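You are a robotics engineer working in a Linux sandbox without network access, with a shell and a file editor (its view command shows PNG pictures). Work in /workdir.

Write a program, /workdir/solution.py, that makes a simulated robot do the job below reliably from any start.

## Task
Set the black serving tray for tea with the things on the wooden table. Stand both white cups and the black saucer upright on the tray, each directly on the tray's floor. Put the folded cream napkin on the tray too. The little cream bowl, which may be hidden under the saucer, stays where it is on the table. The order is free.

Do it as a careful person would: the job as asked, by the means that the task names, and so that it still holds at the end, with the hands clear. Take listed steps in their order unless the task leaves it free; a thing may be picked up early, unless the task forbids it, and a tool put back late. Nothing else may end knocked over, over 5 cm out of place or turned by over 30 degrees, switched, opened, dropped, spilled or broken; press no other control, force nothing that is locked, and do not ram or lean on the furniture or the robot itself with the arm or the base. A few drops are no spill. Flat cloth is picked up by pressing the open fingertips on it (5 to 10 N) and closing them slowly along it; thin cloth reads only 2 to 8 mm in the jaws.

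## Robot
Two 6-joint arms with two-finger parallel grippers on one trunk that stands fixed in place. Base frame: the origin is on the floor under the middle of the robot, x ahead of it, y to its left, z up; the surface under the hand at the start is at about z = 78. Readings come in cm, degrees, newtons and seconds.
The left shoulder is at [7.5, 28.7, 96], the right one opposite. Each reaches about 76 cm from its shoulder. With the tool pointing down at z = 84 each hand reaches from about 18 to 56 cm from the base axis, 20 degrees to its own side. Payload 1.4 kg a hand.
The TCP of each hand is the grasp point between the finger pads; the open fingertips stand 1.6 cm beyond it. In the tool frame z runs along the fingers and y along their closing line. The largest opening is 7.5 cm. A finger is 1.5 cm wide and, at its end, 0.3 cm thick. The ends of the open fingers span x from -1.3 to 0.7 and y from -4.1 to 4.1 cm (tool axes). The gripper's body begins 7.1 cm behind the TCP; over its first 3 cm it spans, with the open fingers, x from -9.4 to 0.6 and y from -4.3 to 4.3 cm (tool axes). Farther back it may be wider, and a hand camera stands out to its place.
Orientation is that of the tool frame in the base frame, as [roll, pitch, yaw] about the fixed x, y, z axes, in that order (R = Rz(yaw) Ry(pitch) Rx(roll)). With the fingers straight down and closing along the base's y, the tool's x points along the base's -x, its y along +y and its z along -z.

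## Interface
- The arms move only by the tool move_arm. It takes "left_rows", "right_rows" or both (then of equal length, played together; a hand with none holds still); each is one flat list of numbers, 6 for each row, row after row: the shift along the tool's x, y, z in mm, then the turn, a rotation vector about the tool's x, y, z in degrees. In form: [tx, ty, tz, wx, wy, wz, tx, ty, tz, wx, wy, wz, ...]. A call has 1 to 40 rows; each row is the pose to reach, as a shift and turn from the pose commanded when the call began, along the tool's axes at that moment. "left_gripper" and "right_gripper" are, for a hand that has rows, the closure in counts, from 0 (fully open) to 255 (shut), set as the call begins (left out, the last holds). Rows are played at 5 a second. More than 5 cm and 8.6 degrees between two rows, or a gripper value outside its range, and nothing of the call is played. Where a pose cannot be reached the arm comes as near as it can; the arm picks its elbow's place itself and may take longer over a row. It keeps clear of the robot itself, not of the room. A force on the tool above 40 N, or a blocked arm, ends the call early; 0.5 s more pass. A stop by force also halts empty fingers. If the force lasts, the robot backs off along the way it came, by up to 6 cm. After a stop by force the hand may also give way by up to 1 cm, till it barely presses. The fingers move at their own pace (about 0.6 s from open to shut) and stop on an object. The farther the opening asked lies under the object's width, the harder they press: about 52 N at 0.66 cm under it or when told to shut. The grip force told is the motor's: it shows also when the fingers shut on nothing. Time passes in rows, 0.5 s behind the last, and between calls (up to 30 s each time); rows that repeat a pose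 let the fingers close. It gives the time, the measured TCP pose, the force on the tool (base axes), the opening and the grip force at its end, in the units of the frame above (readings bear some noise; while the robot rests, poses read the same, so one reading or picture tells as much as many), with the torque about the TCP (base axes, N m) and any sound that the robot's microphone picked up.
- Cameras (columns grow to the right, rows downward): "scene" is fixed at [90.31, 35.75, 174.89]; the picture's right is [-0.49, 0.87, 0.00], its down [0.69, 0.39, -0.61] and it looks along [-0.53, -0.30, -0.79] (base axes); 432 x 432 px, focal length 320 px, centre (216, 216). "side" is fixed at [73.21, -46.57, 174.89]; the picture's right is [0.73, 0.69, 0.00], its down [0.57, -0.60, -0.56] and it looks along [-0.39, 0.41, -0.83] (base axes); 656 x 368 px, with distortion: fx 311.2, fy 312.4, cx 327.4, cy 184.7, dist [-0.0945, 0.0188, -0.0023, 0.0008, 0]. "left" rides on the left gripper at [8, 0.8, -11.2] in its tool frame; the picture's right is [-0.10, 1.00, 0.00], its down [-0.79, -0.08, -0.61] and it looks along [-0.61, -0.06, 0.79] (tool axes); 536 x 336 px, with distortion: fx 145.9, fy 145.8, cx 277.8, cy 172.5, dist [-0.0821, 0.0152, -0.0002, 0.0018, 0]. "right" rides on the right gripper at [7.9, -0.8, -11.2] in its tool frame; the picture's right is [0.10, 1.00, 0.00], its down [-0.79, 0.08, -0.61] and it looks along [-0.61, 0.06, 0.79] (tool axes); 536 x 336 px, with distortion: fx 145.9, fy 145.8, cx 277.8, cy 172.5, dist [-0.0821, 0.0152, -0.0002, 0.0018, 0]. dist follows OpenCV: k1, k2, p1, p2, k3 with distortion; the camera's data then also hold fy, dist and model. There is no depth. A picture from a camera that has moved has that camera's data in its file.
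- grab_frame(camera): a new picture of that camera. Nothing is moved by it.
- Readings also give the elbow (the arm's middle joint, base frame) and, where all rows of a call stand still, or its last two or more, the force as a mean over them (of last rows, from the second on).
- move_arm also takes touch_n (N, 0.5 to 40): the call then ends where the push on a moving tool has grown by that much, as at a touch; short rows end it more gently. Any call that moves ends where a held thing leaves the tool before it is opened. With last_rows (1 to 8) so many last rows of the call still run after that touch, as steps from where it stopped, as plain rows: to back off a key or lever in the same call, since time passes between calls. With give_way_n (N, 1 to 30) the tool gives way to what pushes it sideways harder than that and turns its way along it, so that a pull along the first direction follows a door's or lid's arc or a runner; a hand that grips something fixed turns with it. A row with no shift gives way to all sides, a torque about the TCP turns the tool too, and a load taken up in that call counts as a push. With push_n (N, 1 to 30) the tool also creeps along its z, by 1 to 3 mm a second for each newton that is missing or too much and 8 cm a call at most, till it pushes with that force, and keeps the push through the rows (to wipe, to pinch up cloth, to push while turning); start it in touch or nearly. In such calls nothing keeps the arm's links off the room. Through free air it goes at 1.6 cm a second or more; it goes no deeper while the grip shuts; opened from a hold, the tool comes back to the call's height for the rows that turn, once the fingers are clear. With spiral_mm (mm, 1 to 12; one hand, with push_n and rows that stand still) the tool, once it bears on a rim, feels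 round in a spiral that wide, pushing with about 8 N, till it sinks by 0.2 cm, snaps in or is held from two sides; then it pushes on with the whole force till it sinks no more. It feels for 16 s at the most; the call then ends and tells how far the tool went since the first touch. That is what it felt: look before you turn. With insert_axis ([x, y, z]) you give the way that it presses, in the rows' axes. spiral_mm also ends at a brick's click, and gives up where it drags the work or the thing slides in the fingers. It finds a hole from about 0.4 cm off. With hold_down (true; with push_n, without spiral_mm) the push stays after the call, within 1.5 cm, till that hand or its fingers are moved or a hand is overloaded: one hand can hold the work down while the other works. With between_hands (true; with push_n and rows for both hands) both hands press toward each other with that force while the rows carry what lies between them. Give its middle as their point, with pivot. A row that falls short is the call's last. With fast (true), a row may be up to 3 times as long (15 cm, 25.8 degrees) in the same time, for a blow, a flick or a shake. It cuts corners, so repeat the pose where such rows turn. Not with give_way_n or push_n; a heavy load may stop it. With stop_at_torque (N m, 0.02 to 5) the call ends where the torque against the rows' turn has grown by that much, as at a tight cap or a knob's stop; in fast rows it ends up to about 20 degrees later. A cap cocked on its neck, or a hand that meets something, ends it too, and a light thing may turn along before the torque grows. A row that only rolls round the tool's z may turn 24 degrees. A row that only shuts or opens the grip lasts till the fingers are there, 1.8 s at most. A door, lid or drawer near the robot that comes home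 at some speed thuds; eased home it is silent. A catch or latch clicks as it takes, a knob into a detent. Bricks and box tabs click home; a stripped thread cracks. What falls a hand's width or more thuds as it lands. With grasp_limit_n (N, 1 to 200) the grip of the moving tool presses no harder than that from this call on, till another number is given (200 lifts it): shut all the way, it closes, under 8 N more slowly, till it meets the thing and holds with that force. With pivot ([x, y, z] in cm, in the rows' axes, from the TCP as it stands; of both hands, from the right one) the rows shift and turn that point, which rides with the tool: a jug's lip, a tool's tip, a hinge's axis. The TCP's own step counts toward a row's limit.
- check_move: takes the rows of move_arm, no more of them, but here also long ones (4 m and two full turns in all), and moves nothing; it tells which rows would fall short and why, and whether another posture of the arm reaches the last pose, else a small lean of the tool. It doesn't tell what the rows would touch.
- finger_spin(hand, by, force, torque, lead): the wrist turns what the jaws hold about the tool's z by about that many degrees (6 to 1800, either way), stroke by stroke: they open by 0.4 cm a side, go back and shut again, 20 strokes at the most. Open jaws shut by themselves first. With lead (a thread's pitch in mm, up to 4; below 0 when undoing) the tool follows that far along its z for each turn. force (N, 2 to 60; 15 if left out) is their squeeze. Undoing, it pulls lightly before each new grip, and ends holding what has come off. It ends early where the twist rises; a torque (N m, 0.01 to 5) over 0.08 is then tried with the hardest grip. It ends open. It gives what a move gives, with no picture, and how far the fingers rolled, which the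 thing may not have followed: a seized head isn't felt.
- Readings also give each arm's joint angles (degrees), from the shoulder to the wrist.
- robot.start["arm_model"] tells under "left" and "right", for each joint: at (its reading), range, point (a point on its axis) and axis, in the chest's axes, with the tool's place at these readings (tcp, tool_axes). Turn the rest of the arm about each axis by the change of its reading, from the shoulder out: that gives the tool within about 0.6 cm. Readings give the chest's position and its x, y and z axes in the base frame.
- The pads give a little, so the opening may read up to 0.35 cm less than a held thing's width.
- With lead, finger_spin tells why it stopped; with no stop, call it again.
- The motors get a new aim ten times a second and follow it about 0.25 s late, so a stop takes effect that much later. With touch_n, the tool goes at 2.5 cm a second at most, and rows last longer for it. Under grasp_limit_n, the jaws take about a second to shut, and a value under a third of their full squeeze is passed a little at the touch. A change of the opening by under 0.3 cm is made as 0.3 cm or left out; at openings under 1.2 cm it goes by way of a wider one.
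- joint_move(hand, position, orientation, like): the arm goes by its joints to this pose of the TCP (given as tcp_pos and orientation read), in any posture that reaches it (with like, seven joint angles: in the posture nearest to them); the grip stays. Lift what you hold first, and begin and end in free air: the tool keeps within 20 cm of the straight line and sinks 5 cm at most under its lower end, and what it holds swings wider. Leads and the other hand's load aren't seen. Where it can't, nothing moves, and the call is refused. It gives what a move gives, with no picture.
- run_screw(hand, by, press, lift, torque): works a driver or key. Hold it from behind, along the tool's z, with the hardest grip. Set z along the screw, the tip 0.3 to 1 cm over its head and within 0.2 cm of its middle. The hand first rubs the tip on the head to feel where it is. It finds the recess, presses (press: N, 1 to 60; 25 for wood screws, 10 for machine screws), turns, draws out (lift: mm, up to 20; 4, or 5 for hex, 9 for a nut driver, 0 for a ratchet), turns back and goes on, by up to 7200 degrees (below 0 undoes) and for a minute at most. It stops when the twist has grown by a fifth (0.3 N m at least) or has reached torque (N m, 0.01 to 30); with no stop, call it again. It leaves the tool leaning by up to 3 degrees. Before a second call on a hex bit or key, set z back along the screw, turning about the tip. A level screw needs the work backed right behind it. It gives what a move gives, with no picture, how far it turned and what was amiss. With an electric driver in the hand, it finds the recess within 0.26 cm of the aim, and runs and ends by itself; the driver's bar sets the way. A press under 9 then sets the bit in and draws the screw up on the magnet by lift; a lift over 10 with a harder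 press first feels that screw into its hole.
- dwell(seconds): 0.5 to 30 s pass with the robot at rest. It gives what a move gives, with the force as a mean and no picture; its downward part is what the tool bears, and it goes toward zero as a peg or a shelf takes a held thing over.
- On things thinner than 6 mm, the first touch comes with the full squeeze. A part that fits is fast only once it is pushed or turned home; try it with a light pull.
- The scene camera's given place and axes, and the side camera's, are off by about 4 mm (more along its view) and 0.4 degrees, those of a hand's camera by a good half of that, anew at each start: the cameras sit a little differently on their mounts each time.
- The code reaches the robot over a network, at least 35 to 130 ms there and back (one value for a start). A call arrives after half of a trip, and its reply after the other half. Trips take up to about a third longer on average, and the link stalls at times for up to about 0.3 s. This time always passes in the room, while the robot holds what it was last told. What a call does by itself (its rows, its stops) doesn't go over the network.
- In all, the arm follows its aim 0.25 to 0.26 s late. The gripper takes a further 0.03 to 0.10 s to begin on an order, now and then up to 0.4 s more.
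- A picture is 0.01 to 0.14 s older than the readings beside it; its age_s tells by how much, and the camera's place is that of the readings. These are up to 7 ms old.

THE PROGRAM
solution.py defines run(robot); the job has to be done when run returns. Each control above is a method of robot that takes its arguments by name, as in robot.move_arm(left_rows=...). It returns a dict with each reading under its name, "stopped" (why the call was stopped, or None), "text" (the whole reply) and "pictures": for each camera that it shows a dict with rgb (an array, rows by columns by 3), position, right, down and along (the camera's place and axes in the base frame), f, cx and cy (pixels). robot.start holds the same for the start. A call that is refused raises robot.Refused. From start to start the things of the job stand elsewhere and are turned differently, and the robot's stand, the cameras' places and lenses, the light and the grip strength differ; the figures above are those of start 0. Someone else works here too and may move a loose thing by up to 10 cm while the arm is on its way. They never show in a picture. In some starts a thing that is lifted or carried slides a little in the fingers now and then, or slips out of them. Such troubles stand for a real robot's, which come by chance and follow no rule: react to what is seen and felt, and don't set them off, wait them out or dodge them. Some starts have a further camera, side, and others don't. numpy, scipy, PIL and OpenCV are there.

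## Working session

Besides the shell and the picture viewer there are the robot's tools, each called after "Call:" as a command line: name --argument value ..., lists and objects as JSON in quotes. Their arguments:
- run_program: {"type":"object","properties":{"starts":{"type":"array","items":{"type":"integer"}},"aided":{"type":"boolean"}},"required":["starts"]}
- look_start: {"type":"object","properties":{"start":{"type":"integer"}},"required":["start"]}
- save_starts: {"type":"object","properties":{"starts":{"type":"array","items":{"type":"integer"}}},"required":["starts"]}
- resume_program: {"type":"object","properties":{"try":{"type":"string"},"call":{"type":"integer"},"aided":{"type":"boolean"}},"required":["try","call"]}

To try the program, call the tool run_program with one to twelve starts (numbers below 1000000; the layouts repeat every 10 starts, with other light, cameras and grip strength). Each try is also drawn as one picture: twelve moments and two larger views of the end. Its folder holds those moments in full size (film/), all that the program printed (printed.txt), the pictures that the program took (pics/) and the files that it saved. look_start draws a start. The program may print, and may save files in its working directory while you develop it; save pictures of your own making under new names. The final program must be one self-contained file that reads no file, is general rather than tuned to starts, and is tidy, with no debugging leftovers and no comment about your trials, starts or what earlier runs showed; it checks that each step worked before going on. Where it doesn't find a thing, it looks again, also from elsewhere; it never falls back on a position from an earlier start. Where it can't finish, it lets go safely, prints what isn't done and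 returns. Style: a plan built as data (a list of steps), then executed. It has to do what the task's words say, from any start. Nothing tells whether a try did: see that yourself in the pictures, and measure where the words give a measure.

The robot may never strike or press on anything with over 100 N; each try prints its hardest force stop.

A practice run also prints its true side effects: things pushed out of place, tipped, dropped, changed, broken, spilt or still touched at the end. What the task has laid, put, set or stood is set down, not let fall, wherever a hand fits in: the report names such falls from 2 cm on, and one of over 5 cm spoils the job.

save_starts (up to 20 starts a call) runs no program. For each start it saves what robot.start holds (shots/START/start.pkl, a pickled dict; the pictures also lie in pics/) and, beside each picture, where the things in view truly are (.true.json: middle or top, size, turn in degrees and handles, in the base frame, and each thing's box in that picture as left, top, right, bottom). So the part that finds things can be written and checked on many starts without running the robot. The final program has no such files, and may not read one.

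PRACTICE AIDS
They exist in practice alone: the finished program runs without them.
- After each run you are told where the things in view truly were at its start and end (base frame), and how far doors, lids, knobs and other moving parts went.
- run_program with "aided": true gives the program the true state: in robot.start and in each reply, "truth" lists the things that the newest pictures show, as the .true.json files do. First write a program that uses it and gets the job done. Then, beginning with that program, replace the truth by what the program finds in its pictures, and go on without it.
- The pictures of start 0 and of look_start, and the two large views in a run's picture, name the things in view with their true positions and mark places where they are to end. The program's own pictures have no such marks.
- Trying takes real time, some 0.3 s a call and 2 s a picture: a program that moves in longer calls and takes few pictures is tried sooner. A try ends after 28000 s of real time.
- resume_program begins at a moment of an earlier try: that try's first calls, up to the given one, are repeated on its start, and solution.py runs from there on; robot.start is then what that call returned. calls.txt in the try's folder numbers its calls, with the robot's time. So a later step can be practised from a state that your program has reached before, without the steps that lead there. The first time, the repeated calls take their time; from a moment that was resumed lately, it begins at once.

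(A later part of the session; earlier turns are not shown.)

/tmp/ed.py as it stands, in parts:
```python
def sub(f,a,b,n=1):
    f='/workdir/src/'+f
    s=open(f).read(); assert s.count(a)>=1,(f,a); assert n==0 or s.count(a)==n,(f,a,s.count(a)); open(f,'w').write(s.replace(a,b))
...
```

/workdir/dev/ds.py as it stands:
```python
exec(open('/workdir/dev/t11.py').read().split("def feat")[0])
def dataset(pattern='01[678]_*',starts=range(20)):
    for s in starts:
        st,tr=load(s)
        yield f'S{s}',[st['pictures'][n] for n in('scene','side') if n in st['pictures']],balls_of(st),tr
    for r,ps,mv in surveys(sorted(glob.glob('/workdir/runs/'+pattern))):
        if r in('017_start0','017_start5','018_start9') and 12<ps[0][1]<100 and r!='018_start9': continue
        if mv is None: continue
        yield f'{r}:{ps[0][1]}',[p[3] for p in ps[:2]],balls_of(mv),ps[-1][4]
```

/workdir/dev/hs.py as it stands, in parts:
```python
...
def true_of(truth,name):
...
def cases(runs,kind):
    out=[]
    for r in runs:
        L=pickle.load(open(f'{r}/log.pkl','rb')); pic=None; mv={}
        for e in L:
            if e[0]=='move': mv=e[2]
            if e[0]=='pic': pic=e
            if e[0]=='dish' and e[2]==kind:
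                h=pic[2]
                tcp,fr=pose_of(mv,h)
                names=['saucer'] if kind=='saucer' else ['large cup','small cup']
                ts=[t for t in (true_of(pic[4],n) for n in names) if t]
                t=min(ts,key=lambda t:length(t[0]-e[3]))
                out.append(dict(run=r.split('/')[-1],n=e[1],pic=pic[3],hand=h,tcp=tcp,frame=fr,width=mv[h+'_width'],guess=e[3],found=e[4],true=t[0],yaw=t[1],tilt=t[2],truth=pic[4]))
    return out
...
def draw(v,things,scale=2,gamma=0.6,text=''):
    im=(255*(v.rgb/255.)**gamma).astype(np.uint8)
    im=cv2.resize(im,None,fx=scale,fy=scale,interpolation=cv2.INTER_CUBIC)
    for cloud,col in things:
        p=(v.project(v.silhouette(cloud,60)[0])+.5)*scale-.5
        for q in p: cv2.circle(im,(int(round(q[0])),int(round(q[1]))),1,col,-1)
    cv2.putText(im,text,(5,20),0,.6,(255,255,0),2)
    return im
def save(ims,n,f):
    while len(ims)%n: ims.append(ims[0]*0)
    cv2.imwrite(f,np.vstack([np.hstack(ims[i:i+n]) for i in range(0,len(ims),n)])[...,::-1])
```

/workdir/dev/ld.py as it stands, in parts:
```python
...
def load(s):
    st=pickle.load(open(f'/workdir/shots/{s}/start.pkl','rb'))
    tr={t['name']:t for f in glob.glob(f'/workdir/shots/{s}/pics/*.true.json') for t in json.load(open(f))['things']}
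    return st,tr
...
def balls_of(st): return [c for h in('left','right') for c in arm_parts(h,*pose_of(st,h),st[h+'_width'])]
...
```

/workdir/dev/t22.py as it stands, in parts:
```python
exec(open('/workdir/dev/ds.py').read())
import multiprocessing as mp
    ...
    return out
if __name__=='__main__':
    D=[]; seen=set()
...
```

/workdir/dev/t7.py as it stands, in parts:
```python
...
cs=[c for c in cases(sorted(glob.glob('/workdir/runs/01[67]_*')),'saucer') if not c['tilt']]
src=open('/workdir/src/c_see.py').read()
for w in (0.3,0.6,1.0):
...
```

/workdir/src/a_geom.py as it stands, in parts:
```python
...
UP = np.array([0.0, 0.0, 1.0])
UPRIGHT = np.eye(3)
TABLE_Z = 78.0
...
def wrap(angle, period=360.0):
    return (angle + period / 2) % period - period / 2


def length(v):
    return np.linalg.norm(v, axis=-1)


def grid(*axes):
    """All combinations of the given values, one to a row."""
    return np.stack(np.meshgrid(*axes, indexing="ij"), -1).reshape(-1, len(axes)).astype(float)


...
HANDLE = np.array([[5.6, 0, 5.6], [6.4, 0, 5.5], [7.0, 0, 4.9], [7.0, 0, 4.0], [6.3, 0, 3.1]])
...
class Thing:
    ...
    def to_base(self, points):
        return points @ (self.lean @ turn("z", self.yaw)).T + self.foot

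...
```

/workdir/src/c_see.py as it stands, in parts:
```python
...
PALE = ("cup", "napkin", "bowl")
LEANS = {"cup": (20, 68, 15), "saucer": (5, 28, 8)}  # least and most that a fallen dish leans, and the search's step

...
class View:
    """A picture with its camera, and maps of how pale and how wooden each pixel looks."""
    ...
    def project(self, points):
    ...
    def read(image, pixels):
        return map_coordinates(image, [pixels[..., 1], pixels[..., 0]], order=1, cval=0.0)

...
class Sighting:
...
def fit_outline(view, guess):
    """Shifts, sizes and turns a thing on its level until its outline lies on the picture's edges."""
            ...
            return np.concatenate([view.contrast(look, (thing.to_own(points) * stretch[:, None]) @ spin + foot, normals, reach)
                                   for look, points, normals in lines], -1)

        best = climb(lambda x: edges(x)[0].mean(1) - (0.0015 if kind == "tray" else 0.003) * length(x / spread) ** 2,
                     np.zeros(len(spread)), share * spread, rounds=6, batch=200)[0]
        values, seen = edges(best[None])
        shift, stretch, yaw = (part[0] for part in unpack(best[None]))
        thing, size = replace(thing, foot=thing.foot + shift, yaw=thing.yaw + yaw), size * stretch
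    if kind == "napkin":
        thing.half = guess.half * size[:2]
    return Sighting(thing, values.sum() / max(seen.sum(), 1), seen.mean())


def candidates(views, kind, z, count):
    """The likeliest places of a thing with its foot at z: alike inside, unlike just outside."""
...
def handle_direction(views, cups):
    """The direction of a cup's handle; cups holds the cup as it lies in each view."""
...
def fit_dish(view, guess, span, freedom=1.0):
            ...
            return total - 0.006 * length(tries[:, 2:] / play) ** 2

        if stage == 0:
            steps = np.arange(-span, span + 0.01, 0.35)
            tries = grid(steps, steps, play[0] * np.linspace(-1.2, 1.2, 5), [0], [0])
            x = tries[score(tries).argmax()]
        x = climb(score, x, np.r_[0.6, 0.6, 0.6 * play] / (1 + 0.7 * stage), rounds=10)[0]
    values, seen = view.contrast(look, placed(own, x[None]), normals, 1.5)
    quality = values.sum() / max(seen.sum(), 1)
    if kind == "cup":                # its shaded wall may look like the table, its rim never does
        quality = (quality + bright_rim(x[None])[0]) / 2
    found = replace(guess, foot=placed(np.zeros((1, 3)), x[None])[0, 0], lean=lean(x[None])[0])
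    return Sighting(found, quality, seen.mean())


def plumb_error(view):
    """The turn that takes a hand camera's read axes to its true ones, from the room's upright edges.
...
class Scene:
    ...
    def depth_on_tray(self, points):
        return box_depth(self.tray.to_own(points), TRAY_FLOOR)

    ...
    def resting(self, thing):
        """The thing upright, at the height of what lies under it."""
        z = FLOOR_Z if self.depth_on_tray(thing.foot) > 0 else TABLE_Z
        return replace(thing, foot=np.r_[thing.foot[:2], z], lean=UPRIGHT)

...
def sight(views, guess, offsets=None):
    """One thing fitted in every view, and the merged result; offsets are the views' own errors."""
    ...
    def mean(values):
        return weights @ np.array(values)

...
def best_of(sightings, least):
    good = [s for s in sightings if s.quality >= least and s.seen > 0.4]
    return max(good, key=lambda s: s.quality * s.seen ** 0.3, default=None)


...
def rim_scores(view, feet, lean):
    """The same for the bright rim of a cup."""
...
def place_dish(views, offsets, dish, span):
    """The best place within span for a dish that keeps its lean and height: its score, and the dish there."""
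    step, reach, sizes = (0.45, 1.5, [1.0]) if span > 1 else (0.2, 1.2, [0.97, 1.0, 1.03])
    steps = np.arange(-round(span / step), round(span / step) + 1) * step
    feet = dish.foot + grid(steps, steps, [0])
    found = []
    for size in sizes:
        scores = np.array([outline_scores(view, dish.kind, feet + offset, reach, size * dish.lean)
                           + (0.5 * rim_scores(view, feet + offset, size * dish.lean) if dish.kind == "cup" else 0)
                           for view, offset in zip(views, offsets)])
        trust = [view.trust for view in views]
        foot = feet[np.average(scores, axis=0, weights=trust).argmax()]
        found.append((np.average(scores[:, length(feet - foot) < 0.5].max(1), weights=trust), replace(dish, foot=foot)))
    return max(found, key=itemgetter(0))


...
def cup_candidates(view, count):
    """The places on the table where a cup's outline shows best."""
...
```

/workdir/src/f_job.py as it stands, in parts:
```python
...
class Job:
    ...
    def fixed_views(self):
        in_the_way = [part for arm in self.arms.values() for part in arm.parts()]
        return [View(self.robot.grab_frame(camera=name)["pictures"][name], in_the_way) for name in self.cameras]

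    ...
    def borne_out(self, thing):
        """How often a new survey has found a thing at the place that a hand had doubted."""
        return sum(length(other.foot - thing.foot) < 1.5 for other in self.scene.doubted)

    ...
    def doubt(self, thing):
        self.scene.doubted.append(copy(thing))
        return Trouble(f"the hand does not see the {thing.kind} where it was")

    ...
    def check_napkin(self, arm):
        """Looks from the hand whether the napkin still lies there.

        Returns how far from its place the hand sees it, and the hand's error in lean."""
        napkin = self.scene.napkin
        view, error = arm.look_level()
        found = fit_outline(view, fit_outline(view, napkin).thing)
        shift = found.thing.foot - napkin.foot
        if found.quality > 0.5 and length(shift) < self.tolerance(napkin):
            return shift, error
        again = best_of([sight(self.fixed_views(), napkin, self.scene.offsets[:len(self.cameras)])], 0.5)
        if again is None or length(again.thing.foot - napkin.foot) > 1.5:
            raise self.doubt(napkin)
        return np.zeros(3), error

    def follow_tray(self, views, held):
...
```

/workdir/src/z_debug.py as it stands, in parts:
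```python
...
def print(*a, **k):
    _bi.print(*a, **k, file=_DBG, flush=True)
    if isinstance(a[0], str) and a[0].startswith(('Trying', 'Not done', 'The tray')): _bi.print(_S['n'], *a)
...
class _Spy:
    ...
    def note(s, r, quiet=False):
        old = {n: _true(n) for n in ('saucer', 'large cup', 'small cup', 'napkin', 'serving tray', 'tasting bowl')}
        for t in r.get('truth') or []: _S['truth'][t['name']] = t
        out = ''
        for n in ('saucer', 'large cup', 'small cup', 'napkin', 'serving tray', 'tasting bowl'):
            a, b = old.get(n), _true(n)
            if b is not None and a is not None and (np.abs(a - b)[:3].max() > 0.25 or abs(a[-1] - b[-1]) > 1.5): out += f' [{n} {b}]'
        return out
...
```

```bash
cd /workdir/dev; cat hs.py | head -50; cat > t50.py <<'E'
exec(open('/workdir/dev/ds.py').read())
import multiprocessing as mp
def job(a):
    name,pics,balls,tr=a; out=[]
    for k in range(1,len(pics)+1):
        views=[View(p,balls) for p in pics[:k]]
        tray=sight(views,Thing("tray",*true_of(tr,"serving tray")[:2]))
        offsets=np.array([(f.thing.foot-tray.thing.foot) for f in tray.fits]); scene=Scene(tray.thing,offsets)
        off=(tray.thing.foot-true_of(tr,'serving tray')[0])*(1,1,0)
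        cups=[true_of(tr,n) for n in('large cup','small cup')]
        guesses=[Thing('cup',c[0]+off) for c in cups]
        for guess in [cup for view in views for cup in cup_candidates(view,4)]+candidates(views,'bowl',TABLE_Z,4):
            if all(length(guess.foot-o.foot)>2.5 for o in guesses): guesses.append(scene.resting(replace(guess,kind='cup')))
        for i,g in enumerate(guesses):
            s=sight(views,scene.resting(g),offsets); s=sight(views,scene.resting(s.thing),offsets)
            if s.quality<0.35 and i>1: continue
            d=[length((s.thing.foot-off-c[0])[:2]) for c in cups]; j=int(np.argmin(d))
            b=true_of(tr,'tasting bowl'); db=length((s.thing.foot-off-b[0])[:2]) if b else 99
            rims=[max(rim_scores(v,f.thing.foot+grid([-.3,0,.3],[-.3,0,.3],[0]),z*UPRIGHT).max() for z in (.97,1,1.03)) for v,f in zip(views,s.fits)]
            out.append((name,k,i,d[j],cups[j][2],db,s.quality,s.seen,np.mean(rims),float(scene.depth_on_tray(s.thing.foot))))
    return out
if __name__=='__main__':
    D=[]; seen=set()
    for pat in sys.argv[1:]:
        for d in dataset(pat,[]):
            key=(d[0].split(':')[0],str([np.round(np.array(d[3][n]['centre'])/2) for n in ('large cup','small cup')]),np.round(true_of(d[3],'napkin')[0][0]/8))
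            if key not in seen: seen.add(key); D.append(d)
    print(len(D))
    with mp.Pool(2) as p: R=sum(p.map(job,D,1),[])
    pickle.dump(R,open('/tmp/t50.pkl','wb'))
E
export OMP_NUM_THREADS=1 OPENBLAS_NUM_THREADS=1; time python3 t50.py '03[78]_*' '02[01]_*'
```

```text
exec(open('/workdir/dev/ld.py').read())
def true_of(truth,name):
    t=truth.get(name)
    if not t or 'centre' not in t: return None
    if name=='napkin': return np.r_[np.mean(t['corners'],0)[:2],78],0,0
    p=np.array(t['centre'],float)
    if 'cup' in name: p=p-1.35*heading(t['yaw'])
    if t['tilt']==0: p[2]=t['foot_top_z'][0]
    else: p[2]-=t['size'][2]/2
    return p,t['yaw'],t['tilt']
def cases(runs,kind):
    out=[]
    for r in runs:
        L=pickle.load(open(f'{r}/log.pkl','rb')); pic=None; mv={}
        for e in L:
            if e[0]=='move': mv=e[2]
            if e[0]=='pic': pic=e
            if e[0]=='dish' and e[2]==kind:
                h=pic[2]
                tcp,fr=pose_of(mv,h)
                names=['saucer'] if kind=='saucer' else ['large cup','small cup']
                ts=[t for t in (true_of(pic[4],n) for n in names) if t]
                t=min(ts,key=lambda t:length(t[0]-e[3]))
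                out.append(dict(run=r.split('/')[-1],n=e[1],pic=pic[3],hand=h,tcp=tcp,frame=fr,width=mv[h+'_width'],guess=e[3],found=e[4],true=t[0],yaw=t[1],tilt=t[2],truth=pic[4]))
    return out
def view_of(c): return View(c['pic'],arm_parts(c['hand'],c['tcp'],c['frame'],c['width'])[-5:-1])
def draw(v,things,scale=2,gamma=0.6,text=''):
    im=(255*(v.rgb/255.)**gamma).astype(np.uint8)
    im=cv2.resize(im,None,fx=scale,fy=scale,interpolation=cv2.INTER_CUBIC)
    for cloud,col in things:
        p=(v.project(v.silhouette(cloud,60)[0])+.5)*scale-.5
        for q in p: cv2.circle(im,(int(round(q[0])),int(round(q[1]))),1,col,-1)
    cv2.putText(im,text,(5,20),0,.6,(255,255,0),2)
    return im
def save(ims,n,f):
    while len(ims)%n: ims.append(ims[0]*0)
    cv2.imwrite(f,np.vstack([np.hstack(ims[i:i+n]) for i in range(0,len(ims),n)])[...,::-1])
233
real	3m35.407s
user	6m56.640s
sys	0m1.729s
```

```bash
cd /workdir/dev; cat > /tmp/p50.py <<'E'
import pickle,numpy as np,cv2
R=pickle.load(open('/tmp/t50.pkl','rb'))
im=np.full((640,1280,3),255,np.uint8)
for k in (1,2):
    for r in R:
        if r[1]!=k: continue
        true=r[3]<1.3 and r[4]<3
        if r[4]>=3 and r[3]<6: continue
        col=(0,150,0) if true and r[9]<0 else (0,200,200) if true else (255,0,0) if r[5]<4 else (200,0,200) if r[3]<6.5 else (0,0,255)
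        cv2.circle(im,(int((k-1)*640+(r[6]-.2)*750),int(520-r[8]*600)),2,col,-1)
    for q in np.arange(.2,1.01,.1): cv2.putText(im,'%.1f'%q,(int((k-1)*640+(q-.2)*750),630),0,.4,(0,0,0),1)
for q in np.arange(-.1,.81,.1): cv2.putText(im,'%.1f'%q,(0,int(520-q*600)),0,.4,(0,0,0),1)
cv2.imwrite('/workdir/pics/m1.png',im)
T=[r for r in R if r[3]<1.3 and r[4]<3 and r[2]<2]
for r in sorted(T,key=lambda r:r[6]+r[8])[:14]: print('T',r[0],r[1],np.round(r[3:],2))
for r in [r for r in R if r[2]<2 and r[3]>1.3 and r[4]<3]: print('LOST',r[0],r[1],np.round(r[3:],2))
F=[r for r in R if r[3]>6.5 and r[5]>4]
for r in sorted(F,key=lambda r:-r[6]-r[8])[:14]: print('F',r[0],r[1],np.round(r[3:],2))
E
python3 /tmp/p50.py
```

```text
T 021_start34:130 1 [ 0.31  0.   41.54  0.5   1.    0.59  7.34]
T 038_start34:94 1 [ 0.51  0.   42.95  0.49  1.    0.63  7.9 ]
T 021_start34:109 1 [ 0.79  0.   42.11  0.5   1.    0.62  7.97]
T 038_start34:134 1 [ 0.54  0.   42.96  0.49  1.    0.63  7.92]
T 037_start209:87 1 [ 0.4   0.   47.79  0.67  1.    0.47  5.79]
T 037_start209:106 1 [ 0.46  0.   47.81  0.66  1.    0.48  5.74]
T 038_start222:97 1 [ 0.58  0.   32.81  0.55  1.    0.62  5.96]
T 038_start222:91 1 [ 0.55  0.   32.78  0.55  1.    0.63  5.91]
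T 038_start225:110 1 [ 0.13  0.   30.21  0.54  1.    0.64  7.79]
T 038_start222:116 1 [ 0.42  0.   32.65  0.55  1.    0.63  5.86]
T 021_start32:97 1 [ 0.16  0.   50.66  0.7   1.    0.49  5.13]
T 037_start205:111 1 [ 0.4   0.   41.47  0.57  1.    0.63  6.68]
T 020_start24:60 2 [  0.84   0.    23.94   0.75   1.     0.47 -19.56]
T 020_start24:117 2 [  0.93   0.    24.12   0.75   1.     0.47 -19.36]
LOST 038_start20:3 1 [  2.71   0.    21.92   0.8    1.     0.62 -29.08]
LOST 038_start20:3 1 [  1.68   0.    77.72   0.78   1.     0.53 -20.75]
LOST 038_start20:33 1 [  2.73   0.    21.95   0.8    1.     0.61 -29.08]
LOST 038_start20:33 1 [  1.71   0.    77.72   0.78   1.     0.53 -20.82]
LOST 038_start20:67 1 [  2.7    0.    21.93   0.8    1.     0.6  -29.15]
LOST 038_start20:67 1 [  1.67   0.    77.68   0.78   1.     0.53 -20.68]
LOST 038_start20:76 1 [  2.71   0.    24.38   0.79   1.     0.61 -38.3 ]
LOST 038_start20:76 1 [  1.72   0.    77.73   0.78   1.     0.53 -20.72]
LOST 038_start220:85 1 [  1.34   0.    20.67   0.78   1.     0.56 -29.49]
LOST 020_start20:3 1 [  2.76   0.    21.96   0.8    1.     0.61 -29.05]
LOST 020_start20:3 1 [  1.73   0.    77.75   0.78   1.     0.54 -20.8 ]
LOST 020_start20:3 2 [  1.43   0.    20.72   0.8    1.     0.56 -29.35]
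LOST 020_start20:54 1 [  2.77   0.    21.8    0.8    1.     0.6  -29.14]
LOST 020_start20:54 1 [  1.75   0.    77.87   0.78   1.     0.54 -20.71]
LOST 020_start20:54 2 [  1.49   0.    20.59   0.8    1.     0.56 -29.34]
LOST 020_start20:89 1 [  2.68   0.    21.71   0.8    1.     0.61 -29.14]
LOST 020_start20:89 1 [  1.66   0.    77.85   0.78   1.     0.53 -20.71]
LOST 020_start20:89 2 [  1.44   0.    20.54   0.8    1.     0.56 -29.34]
LOST 020_start20:118 1 [ 2.43  0.   33.04  0.62  1.    0.63  6.56]
LOST 020_start20:118 1 [  1.74   0.    77.79   0.78   1.     0.54 -20.73]
LOST 020_start24:3 1 [  1.33   0.    24.     0.77   1.     0.48 -20.1 ]
LOST 020_start24:60 1 [  1.36   0.    24.01   0.77   1.     0.47 -20.11]
LOST 020_start24:96 1 [  1.38   0.    24.07   0.78   1.     0.47 -20.09]
LOST 020_start24:117 1 [  1.43   0.    24.29   0.78   1.     0.48 -19.82]
LOST 021_start24:3 1 [  1.34   0.    24.01   0.77   1.     0.48 -20.11]
LOST 021_start24:36 1 [  1.35   0.    24.04   0.77   1.     0.48 -20.08]
LOST 021_start24:73 1 [  1.42   0.    24.08   0.77   1.     0.48 -20.12]
LOST 021_start24:93 1 [  1.6    0.    24.2    0.77   1.     0.48 -20.29]
F 038_start224:67 1 [35.89  0.   53.44  0.5   1.    0.2   5.93]
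F 021_start31:95 2 [17.23  0.   23.06  0.54  1.    0.15  3.22]
F 021_start31:77 2 [23.9   0.   22.99  0.54  1.    0.14  2.67]
F 021_start31:77 2 [23.9   0.   22.99  0.54  1.    0.14  2.67]
F 037_start209:68 2 [26.34  0.   51.13  0.52  1.    0.17  2.82]
F 021_start31:57 2 [36.1   0.   23.04  0.54  1.    0.14  3.18]
F 020_start24:60 1 [ 37.34   0.    14.14   0.52   1.     0.17 -35.52]
F 020_start24:60 1 [ 37.34   0.    14.14   0.52   1.     0.17 -35.52]
F 021_start30:90 1 [21.53  0.   35.43  0.51  1.    0.16  8.1 ]
F 021_start35:111 2 [14.67  0.   44.82  0.43  1.    0.23  3.53]
F 021_start35:111 2 [14.67  0.   44.83  0.43  1.    0.22  3.51]
F 021_start30:72 1 [40.41  0.   35.37  0.51  1.    0.15  8.03]
F 037_start200:111 1 [13.34  0.   36.8   0.55  1.    0.1   8.19]
F 020_start20:89 1 [34.37  0.   36.62  0.5   1.    0.15  4.88]
```

View /workdir/pics/m1.png

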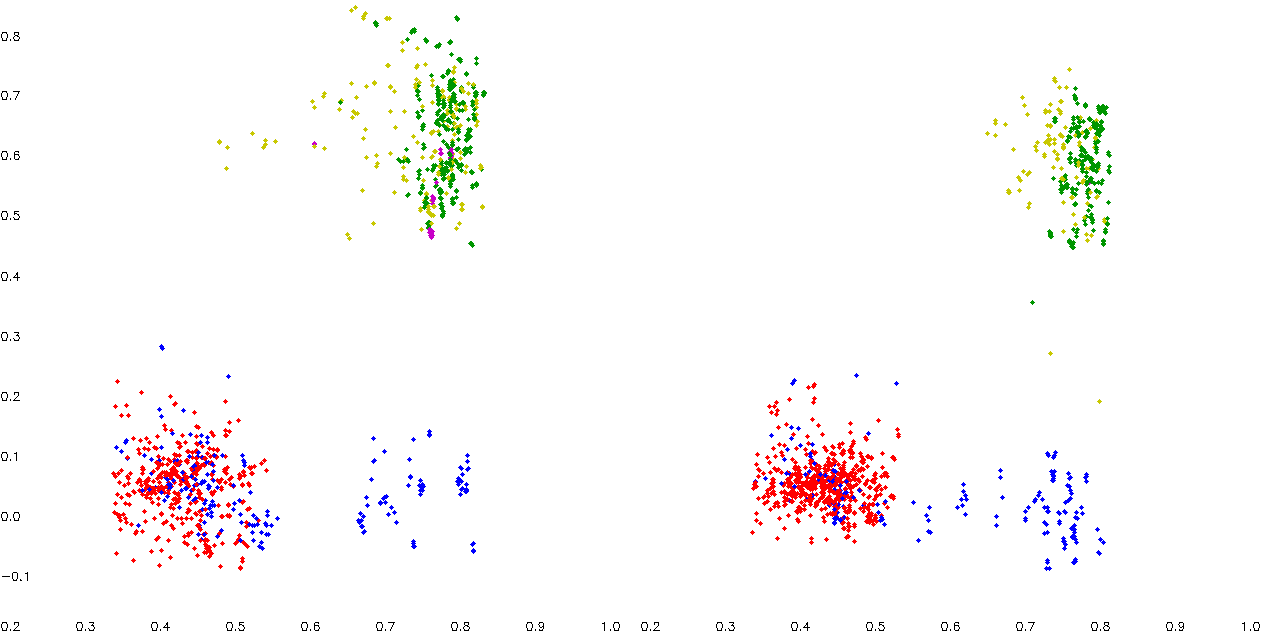

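```bash
cd /workdir; cat /tmp/ed.py; python3 - <<'E'
exec(open('/tmp/ed.py').read())
sub('c_see.py','''    if kind == "napkin":
        thing.half = guess.half * size[:2]
    return Sighting(thing, values.sum() / max(seen.sum(), 1), seen.mean())
''','''    quality = values.sum() / max(seen.sum(), 1)
    if kind == "napkin":
        thing.half = guess.half * size[:2]
    if kind == "cup":                # before the napkin its outline fades, but nothing else has such a rim
        near = thing.foot + 0.3 * grid((-1, 0, 1), (-1, 0, 1), [0])
        quality += max(max(rim_scores(view, near, scale * UPRIGHT).max() for scale in CUP_SIZES) - 0.3, 0)
    return Sighting(thing, quality, seen.mean())
''')
sub('c_see.py','''(0.2, 1.2, [0.97, 1.0, 1.03])''','''(0.2, 1.2, SIZES)''')
sub('c_see.py','''for scale in CUP_SIZES''','''for scale in SIZES''')
sub('c_see.py','''LEANS = {''','''SIZES = (0.97, 1.0, 1.03)                            # how a dish may differ from its model
LEANS = {''')
sub('f_job.py','''        again = best_of([sight(self.fixed_views(), napkin, self.scene.offsets[:len(self.cameras)])], 0.5)
        if again is None or length(again.thing.foot - napkin.foot) > 1.5:
            raise self.doubt(napkin)
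        return np.zeros(3), error
''','''        again = best_of([sight(self.fixed_views(), napkin, self.scene.offsets[:len(self.cameras)])], 0.5)
        if length(again.thing.foot - napkin.foot) > 1.5 if again else not self.borne_out(napkin):
            raise self.doubt(napkin)
        return np.zeros(3), error
''')
E
dev/mk.sh; for s in 222 223 20 227; do echo == $s; grep -B7 -A4 "Trying" runs/038_start$s/dbg.txt | cut -c1-330; done
```

```text
def sub(f,a,b,n=1):
    f='/workdir/src/'+f
    s=open(f).read(); assert s.count(a)>=1,(f,a); assert n==0 or s.count(a)==n,(f,a,s.count(a)); open(f,'w').write(s.replace(a,b))
def between(f,a,b,new):
    f='/workdir/src/'+f
    s=open(f).read(); i=s.index(a); j=s.index(b,i) if b else len(s); open(f,'w').write(s[:i]+new+s[j:])
1746 ../solution.py
== 222
    ARRANGE cup[54.1 10.9] gap 1.5
    ARRANGE cup[54.1 10.9] gap 1.5
    TRANSFER left tilt 9 [-0.3 -4.3  5.1] 300.0 264.0
92 l swing<travel t281 [42.4 25.3 92. ] el95 Fz -2.3 w 4.39  [small cup [46.7 26.5 78.  13.   0. ]]
93 l move<travel t282 [42.  25.4 91. ] el97 Fz 2.0 w 4.39  [small cup [37.8 23.5 78.  12.   0. ]]
    94 PLUMB [0.4 2.3]
    94 DISH [46.9 24.1 78. ] e[ 9.2  0.5 -0. ] y-2 [-3.6 -2.8] q0.11 s0.88
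Trying to stand the second cup on the tray: the hand does not see the cup where it was.
95 l move<rise t283 [41.8 25.3 91.7] el96 Fz -2.5 w 4.39 
96 l swing<travel t291 [19.6 46.1 98.1] el114 Fz -0.6 w 4.39 
97 | SCENE | tray[46.   0.3 78. ] e[-1.1  0.8  0. ] y0 | saucer[56.5 -2.1 78.3] e[-0.8  0.7  0. ] | napkin[37.5  5.1 78.3] e[-1.9  1.2] h[10.2  6. ] y24 | bowl[ 47.2 -39.5  78. ] e[-0.8  0.5  0. ] | cup[36.7 24.4 78. ] e[-1.   0.9  0. ] y-2 | cup[36.8 -8.  78.3] e[-1.2  1.4  0. ] y163
    ARRANGE cup[53.8 10.9] gap 1.5
== 223
    TRANSFER left tilt 48 [-0.2  4.3  4.9] 312.0 312.0
64 l swing<travel t187 [47.1 29.7 92.3] el106 Fz -0.2 w 4.4 
65 l move<travel t188 [47.1 29.8 90.8] el108 Fz 1.5 w 4.4 
    66 PLUMB [-1.1  2.3]
    66 DISH [44.9 26.6 77.5] e[ 0.9 -0.3 -0.5] y-2 [ 0.4 -1.8] q0.60 s1.00
67 l move<pick_dish t189 [47.7 29.4 87.4] el113 Fz 1.4 w 4.4 
    68 DISH [44.5 26.5 77.7] e[ 0.4 -0.5 -0.3] y-2 [-1.5 -0.4] q0.34 s1.00
Trying to stand the first cup on the tray: the hand does not see the cup where it was.
69 l move<rise t191 [47.6 29.4 92.2] el108 Fz -2.3 w 4.4 
70 l swing<travel t197 [19.6 46.  97.8] el114 Fz 3.5 w 4.4 
71 | SCENE | tray[50.4 -3.8 78. ] e[-0.1 -0.1  0. ] y1 | saucer[58.2 -8.8 78.3] e[-0.2 -0.1  0. ] | napkin[43.   2.  78.3] e[-0.3 -0.3] h[9.1 5.5] y11 | bowl[ 53.  -40.4  78. ] e[ 0.  -0.4  0. ] | cup[44.  26.9 78. ] e[-0.1  0.   0. ] y-2 | cup[ 26.7 -33.1  78. ] e[-0.3 -0.6  0. ] y3
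    ARRANGE cup[60.3  4.6] cup[ 41. -11.] gap 1.8
== 20
68 r swing<travel t189 [ 34.7 -36.2  93.3] el103 Fz -1.3 w 4.48 
69 r swing<travel t192 [ 37.1 -31.6  92. ] el101 Fz -0.4 w 4.48 
    70 PLUMB [-0.3 -2.8]
    70 DISH [ 33.2 -30.7  79.1] e[-0.5 -0.2  1.1] y-10 [0.4 3.1] q0.67 s0.92
71 r move<pick_dish t193 [ 38.2 -31.6  89. ] el100 Fz 1.0 w 4.48  [large cup [ 33.1 -36.6  78.  136.    0. ]]
72 pic  [large cup [ 33.1 -36.9  78.  136.    0. ]]
    72 DISH [ 31.9 -29.9  78.5] e[-1.1  7.1  0.5] y-11 [ 1.5 -0.2] q0.09 s0.86
Trying to stand the first cup on the tray: the hand does not see the cup where it was.
73 r move<rise t194 [ 38.  -31.5  92. ] el96 Fz -2.3 w 4.48  [large cup [ 32.9 -39.5  78.  136.    0. ]]
74 r swing<travel t203 [ 22.3 -45.3  97.5] el111 Fz -0.1 w 4.48 
75 r swing<travel t205 [ 19.5 -46.1  98. ] el114 Fz 0.8 w 4.48 
76 | SCENE | tray[46.4  9.7 78. ] e[ 1.9 -1.3  0. ] y0 | saucer[52.5 13.8 78.3] e[-0.2 -0.8  0. ] | napkin[44.9  2.9 78.3] e[-0.5 -0.7] h[9.1 5.5] y166 | bowl[ 52.8 -30.6  78. ] e[-0.2 -0.6  0. ] | cup[ 32.2 -40.1  78. ] e[-0.7 -0.6  0. ] y-6 | cup[41.5 45.3 78. ] e[ 0.2 -0.9  0. ] y-4
== 227
66 l move<travel t178 [43.6 24.4 90.9] el83 Fz 1.3 w 4.39 
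    67 PLUMB [ 1.6 -1. ]
    67 DISH [42.8 28.9 76.8] e[-0.8  0.4 -1.2] y-118 [-1.4  4.7] q0.57 s0.94
68 l move<pick_dish t180 [44.4 25.  87.2] el81 Fz 0.5 w 4.39 
    69 DISH [42.6 28.8 77.1] e[-1.   0.3 -0.9] y-118 [-1.   7.4] q0.53 s0.89
70 l move<pick_dish t182 [43.8 24.3 82.5] el84 Fz 2.4 w 4.43  [small cup [ 43.4  28.3  77.9 -83.   31. ]]
71 l grip<pick_dish t184 [43.2 24.5 83.4] el84 Fz 3.5 w 0.94  [small cup [ 43.   29.4  78.  -83.   30. ]] stopped in row 2 (left hand): the held thing left the tool; the commanded pose is now the measured one
Trying to stand the first cup on the tray: the left arm stopped: stopped in row 2 (left hand): the held thing left the tool; the commanded pose is now the measured one.
72 l touch_down<let_go t191 [43.2 24.6 83.5] el84 Fz 7.6 w 0.9 
73 l grip<let_go t192 [43.7 24.5 82.9] el84 Fz 3.2 w 2.38  [small cup [ 43.3  29.2  77.9 -84.   34. ]]
74 l move<rise t194 [43.8 24.6 91.7] el70 Fz -2.0 w 2.38  [small cup [ 40.9  28.6  77.8 -63.   60. ]]
75 l swing<travel t198 [19.3 46.1 97.8] el114 Fz 0.8 w 2.38 
```

```bash
cd /workdir; grep -n "" runs/038_start227/dbg.txt | sed -n 72,135p | cut -c1-420; grep -ho "cup\[[^|]*y-\?[0-9]*" runs/038_*/dbg.txt | awk '{y=$NF; sub("y","",y); if (y>35||y<-35) n++; t++} END{print n,t}'; for f in runs/038_* runs/037_*; do echo $f $(grep -m1 SCENE $f/dbg.txt | grep -o "cup\[[^|]*" | grep -o "y-\?[0-9]*"); done
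```

```text
72:60 r press<lay_napkin t157 [ 34.  -12.7  80.6] el133 Fz 2.7 w 7.49 
73:61 r move<lay_napkin t159 [ 34.1 -12.8  85.6] el126 Fz -2.2 w 7.49 
74:62 r move<rise t161 [ 33.9 -12.7  92.1] el116 Fz -1.9 w 7.49 
75:63 r swing<travel t166 [ 19.5 -46.1  98.1] el114 Fz 0.5 w 7.49 
76:64 | SCENE | tray[41.2 -5.1 78. ] e[-0.7  0.3  0. ] y0 | saucer[47.7  4.  78.3] e[-0.5  0.3  0. ] | napkin[32.8 -8.6 78.3] e[-1.2  0.8] h[9.2 5.7] y85 | bowl[ 52.4 -39.8  78. ] e[-0.6  0.2  0. ] | cup[43.1 28.7 78. ] e[-0.6  0.2  0. ] y-118 | cup[ 32.3 -35.3  78. ] e[-0.7  0.5  0. ] y-3
77:    ARRANGE cup[34.3  6.5] cup[ 45.  -15.3] gap 1.9
78:    ARRANGE cup[34.3  6.5] cup[ 45.  -15.3] gap 1.9
79:    TRANSFER left tilt 9 [-0.3 -4.3  5.1] 12.0 336.0
80:65 l swing<travel t177 [43.7 24.4 92.1] el81 Fz 0.3 w 4.39 
81:66 l move<travel t178 [43.6 24.4 90.9] el83 Fz 1.3 w 4.39 
82:    67 PLUMB [ 1.6 -1. ]
83:    67 DISH [42.8 28.9 76.8] e[-0.8  0.4 -1.2] y-118 [-1.4  4.7] q0.57 s0.94
84:68 l move<pick_dish t180 [44.4 25.  87.2] el81 Fz 0.5 w 4.39 
85:    69 DISH [42.6 28.8 77.1] e[-1.   0.3 -0.9] y-118 [-1.   7.4] q0.53 s0.89
86:70 l move<pick_dish t182 [43.8 24.3 82.5] el84 Fz 2.4 w 4.43  [small cup [ 43.4  28.3  77.9 -83.   31. ]]
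87:71 l grip<pick_dish t184 [43.2 24.5 83.4] el84 Fz 3.5 w 0.94  [small cup [ 43.   29.4  78.  -83.   30. ]] stopped in row 2 (left hand): the held thing left the tool; the commanded pose is now the measured one
88:Trying to stand the first cup on the tray: the left arm stopped: stopped in row 2 (left hand): the held thing left the tool; the commanded pose is now the measured one.
89:72 l touch_down<let_go t191 [43.2 24.6 83.5] el84 Fz 7.6 w 0.9 
90:73 l grip<let_go t192 [43.7 24.5 82.9] el84 Fz 3.2 w 2.38  [small cup [ 43.3  29.2  77.9 -84.   34. ]]
91:74 l move<rise t194 [43.8 24.6 91.7] el70 Fz -2.0 w 2.38  [small cup [ 40.9  28.6  77.8 -63.   60. ]]
92:75 l swing<travel t198 [19.3 46.1 97.8] el114 Fz 0.8 w 2.38 
93:76 | SCENE | tray[41.2 -5.1 78. ] e[-0.7  0.3  0. ] y-0 | saucer[47.7  4.  78.3] e[-0.5  0.3  0. ] | napkin[32.8 -8.6 78.3] e[-1.2  0.8] h[9.2 5.6] y84 | bowl[ 52.4 -39.8  78. ] e[-0.6  0.2  0. ] | cup[ 32.3 -35.3  78. ] e[-0.7  0.5  0. ] y-3
94:77 r swing<travel t205 [ 41.1 -37.3 107.3] el83 Fz -1.2 w 7.49 
95:    78 PLUMB [ 2.8 -0.4]
96:79 r swing<travel t208 [ 19.6 -46.2  98.1] el114 Fz 2.6 w 7.49 
97:80 r swing<travel t213 [ 38.8 -14.7 107.9] el81 Fz -4.6 w 7.49 
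98:    81 PLUMB [1.2 0.6]
99:82 r swing<travel t218 [ 19.4 -46.1  97.9] el114 Fz 0.6 w 7.49 
100:83 l swing<travel t223 [ 38.6  14.7 107.9] el82 Fz -3.0 w 2.38 
101:    84 PLUMB [-1.2 -3.7]
102:85 l swing<travel t228 [19.2 45.9 98. ] el114 Fz 2.3 w 2.38 
103:86 l swing<travel t232 [ 41.8  32.9 107.8] el82 Fz -4.8 w 2.38 
104:    87 PLUMB [ 0.1 -4.2]
105:88 l swing<travel t235 [19.3 46.  98.2] el114 Fz 1.9 w 2.38 
106:89 | SCENE | tray[41.3 -5.  78. ] e[-0.6  0.4  0. ] y-0 | saucer[47.7  4.  78.3] e[-0.5  0.3  0. ] | napkin[32.9 -8.6 78.3] e[-1.1  0.8] h[9.2 5.6] y84 | bowl[ 52.5 -39.7  78. ] e[-0.5  0.3 -0. ] | cup[ 32.4 -35.2  78. ] e[-0.6  0.6 -0. ] y-3 | cup[42.1 30.8 80.1] e[1.2 2.2 2.3] y-7 LEANS [-31.  -41.5]
107:    ARRANGE cup[ 45.  -15.3] cup[34.3  6.4] gap 1.9
108:    ARRANGE cup[ 45.  -15.3] cup[34.3  6.4] gap 1.9
109:    TRANSFER right tilt 9 [-0.3  4.3  5.1] 0.0 0.0
110:90 r swing<travel t261 [ 32.  -31.1  91.8] el116 Fz 0.4 w 4.39 
111:    91 PLUMB [4.5 2.1]
112:    91 DISH [ 32.8 -36.3  79.1] e[-0.2 -0.5  1.1] y-3 [-3.9 -0.9] q0.66 s0.90
113:92 r move<pick_dish t263 [ 32.3 -31.2  88.9] el122 Fz 1.6 w 4.39 
114:    93 DISH [ 32.6 -36.   79. ] e[-0.4 -0.2  1. ] y-3 [-3.2  1.5] q0.62 s0.89
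115:94 r move<pick_dish t266 [ 32.4 -31.6  83.4] el127 Fz 2.2 w 4.39 
116:95 r grip<pick_dish t269 [ 32.3 -31.7  83.3] el127 Fz 1.1 w 0.68 
117:    CARRY top 4.5
118:96 r move<bring_dish t271 [ 32.3 -31.5  87. ] el122 Fz -3.6 w 0.68  [large cup [ 33.  -35.4  81.6 -27.    0. ]]
119:97 r bring_dish<set_dish t274 [ 44.9 -10.9  87.3] el63 Fz -2.3 w 0.68  [large cup [ 45.6 -15.4  81.8 -27.    2. ]]
120:    HELD [-0.   0.4  0. ] true e[-0.4  0.2  0.2] y27
121:    PLACE [ 45.  -15.7  78.3]
122:99 r move<release_dish t277 [ 44.7 -11.3  85.4] el67 Fz -0.5 w 0.68  [large cup [ 45.2 -15.6  80.  -27.    2. ]]
123:100 r touch_down<release_dish t280 [ 44.8 -11.3  83.7] el70 Fz 3.1 w 0.68  [large cup [ 45.3 -15.6  78.3 -27.    2. ]]
124:101 r grip<release_dish t282 [ 44.8 -11.4  83.7] el70 Fz 1.2 w 2.38  [large cup [ 45.2 -15.7  78.3 -27.    0. ]]
125:102 r move<release_dish t284 [ 45.  -11.6  88.4] el62 Fz -1.8 w 2.38 
126:103 r move<rise t285 [ 44.  -12.1  92.1] el60 Fz -1.4 w 2.38 
127:104 r swing<travel t290 [ 19.6 -46.1  98. ] el114 Fz 0.9 w 2.38 
128:105 | SCENE | tray[41.3 -5.1 78. ] e[-0.6  0.3  0. ] y0 | saucer[47.7  4.  78.3] e[-0.5  0.3  0. ] | napkin[32.9 -8.6 78.3] e[-1.1  0.8] h[9.3 5.7] y84 | bowl[ 52.4 -39.8  78. ] e[-0.6  0.2  0. ] | cup[ 44.6 -15.1  78.3] e[-0.6  0.5  0. ] y2 | cup[42.  30.8 80.1] e[1.1 2.2 2.3] y-7 LEANS [-31.  -41.5]
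129:    ARRANGE cup[34.3  6.4] gap 1.9
130:    ARRANGE cup[34.3  6.4] gap 1.9
131:    TRANSFER left tilt 9 [-0.3  4.3  5.1] 312.0 312.0
132:106 l swing<travel t304 [38.4 25.5 94.3] el121 Fz 1.4 w 4.39 
133:    107 PLUMB [-1.7 -2.7]
134:    107 DISH [42.9 31.8 78.9] e[2.  3.2 1. ] y-7 [ 42.7 -37.8] q0.59 s0.97
135:108 l move<pick_dish t306 [39.1 27.1 88.1] el132 Fz 1.2 w 4.39 
59 186
runs/038_start20 y-160 y-4
runs/038_start220 y-4 y0
runs/038_start221 y24 y-3
runs/038_start222 y1 y-3
runs/038_start223 y-2 y3
runs/038_start224 y2 y2
runs/038_start225 y36 y28
runs/038_start226 y2 y3
runs/038_start227 y-118 y-3
runs/038_start228 y-60 y0
runs/038_start229 y-5 y2
runs/038_start34 y2 y2
runs/037_start200 y0 y1
runs/037_start201 y-1 y2
runs/037_start202 y1 y2
runs/037_start203 y3 y-2
runs/037_start204 y2 y2
runs/037_start205 y-4 y-2
runs/037_start206 y2 y-2
runs/037_start207 y2 y2
runs/037_start208 y0 y0
runs/037_start209 y0 y2
runs/037_start210 y-5 y1
runs/037_start214 y2 y2
```

```bash
cd /workdir/dev; cat ld.py; cat > t51.py <<'E'
exec(open('/workdir/dev/ds.py').read())
ims=[];errs=[]
for s in list(range(20))+list(range(1000,1100)):
    st,tr=load(s); v=View(st['pictures']['scene'],balls_of(st))
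    for n in ('large cup','small cup'):
        t=true_of(tr,n)
        if not t: continue
        f=fit_outline(v,fit_outline(v,Thing('cup',t[0])).thing).thing
        y=handle_direction([v],[f]); e=wrap(y-t[1]); errs.append(abs(e))
        hid=wrap(t[1]-np.degrees(np.arctan2(*(f.foot-v.place)[1::-1])))
        if abs(e)>40:
            print(s,n,'err %.0f'%e,'true from behind %.0f'%hid)
            f.yaw=y; im=draw(v,[],scale=5,gamma=0.9)
            for p in (v.project(f.to_base(HANDLE))+.5)*5: cv2.circle(im,(int(p[0]),int(p[1])),2,(0,0,255),-1)
            m=(v.project(f.foot+3*UP)*5).astype(int)+300
            ims.append(np.pad(im,((300,300),(300,300),(0,0)))[m[1]-130:m[1]+130,m[0]-130:m[0]+130].copy())
errs=np.array(errs); print(len(errs),[(errs>k).sum() for k in (15,30,45,60)])
save(ims[:20],5,'/workdir/pics/m1.png')
E
export OMP_NUM_THREADS=1 OPENBLAS_NUM_THREADS=1; time python3 t51.py
```

```text
import pickle, json, glob, sys, time
import numpy as np
np.set_printoptions(precision=2,suppress=True,linewidth=170)
for _f in sorted(glob.glob('/workdir/src/[a-y]_*.py')): exec(compile(open(_f).read(),_f,'exec'))
def load(s):
    st=pickle.load(open(f'/workdir/shots/{s}/start.pkl','rb'))
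    tr={t['name']:t for f in glob.glob(f'/workdir/shots/{s}/pics/*.true.json') for t in json.load(open(f))['things']}
    return st,tr
def pose_of(st,h): return np.array(st[h+'_tcp_pos']),Rotation.from_euler('xyz',st[h+'_orientation'],degrees=True).as_matrix()
def balls_of(st): return [c for h in('left','right') for c in arm_parts(h,*pose_of(st,h),st[h+'_width'])]
def true_things(tr):
    o={}
    o['tray']=Thing('tray',np.r_[tr['serving tray']['centre'][:2],78],tr['serving tray']['yaw'])
    o['saucer']=Thing('saucer',np.r_[tr['saucer']['centre'][:2],tr['saucer']['foot_top_z'][0]])
    if 'tasting bowl' in tr: o['bowl']=Thing('bowl',np.r_[tr['tasting bowl']['centre'][:2],78])
    for n in('large cup','small cup'):
        t=tr[n]; o[n]=Thing('cup',np.r_[t['centre'][:2],t['foot_top_z'][0]]-1.35*heading(t['yaw']),t['yaw'])
    c=np.array(tr['napkin']['corners'])[:,:2]; (x,y),(a,b),ang=cv2.minAreaRect(c.astype(np.float32))
    o['napkin']=Thing('napkin',np.r_[c.mean(0),78],(ang if a>b else ang+90))
    return o
1005 small cup err 41 true from behind 9
1008 large cup err -45 true from behind -159
1008 small cup err -60 true from behind 15
1016 large cup err 142 true from behind -27
1031 small cup err -171 true from behind -21
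1035 large cup err -152 true from behind 95
1045 small cup err 71 true from behind -31
1056 large cup err 47 true from behind -6
1065 large cup err -97 true from behind 39
1069 small cup err -120 true from behind -21
1071 small cup err 54 true from behind 11
1076 large cup err -143 true from behind -23
1077 small cup err -123 true from behind 170
1083 large cup err -107 true from behind 164
1085 large cup err -92 true from behind 26
1095 small cup err 41 true from behind 3
240 [np.int64(21), np.int64(17), np.int64(13), np.int64(10)]
real	0m20.102s
user	0m19.341s
sys	0m0.336s
```

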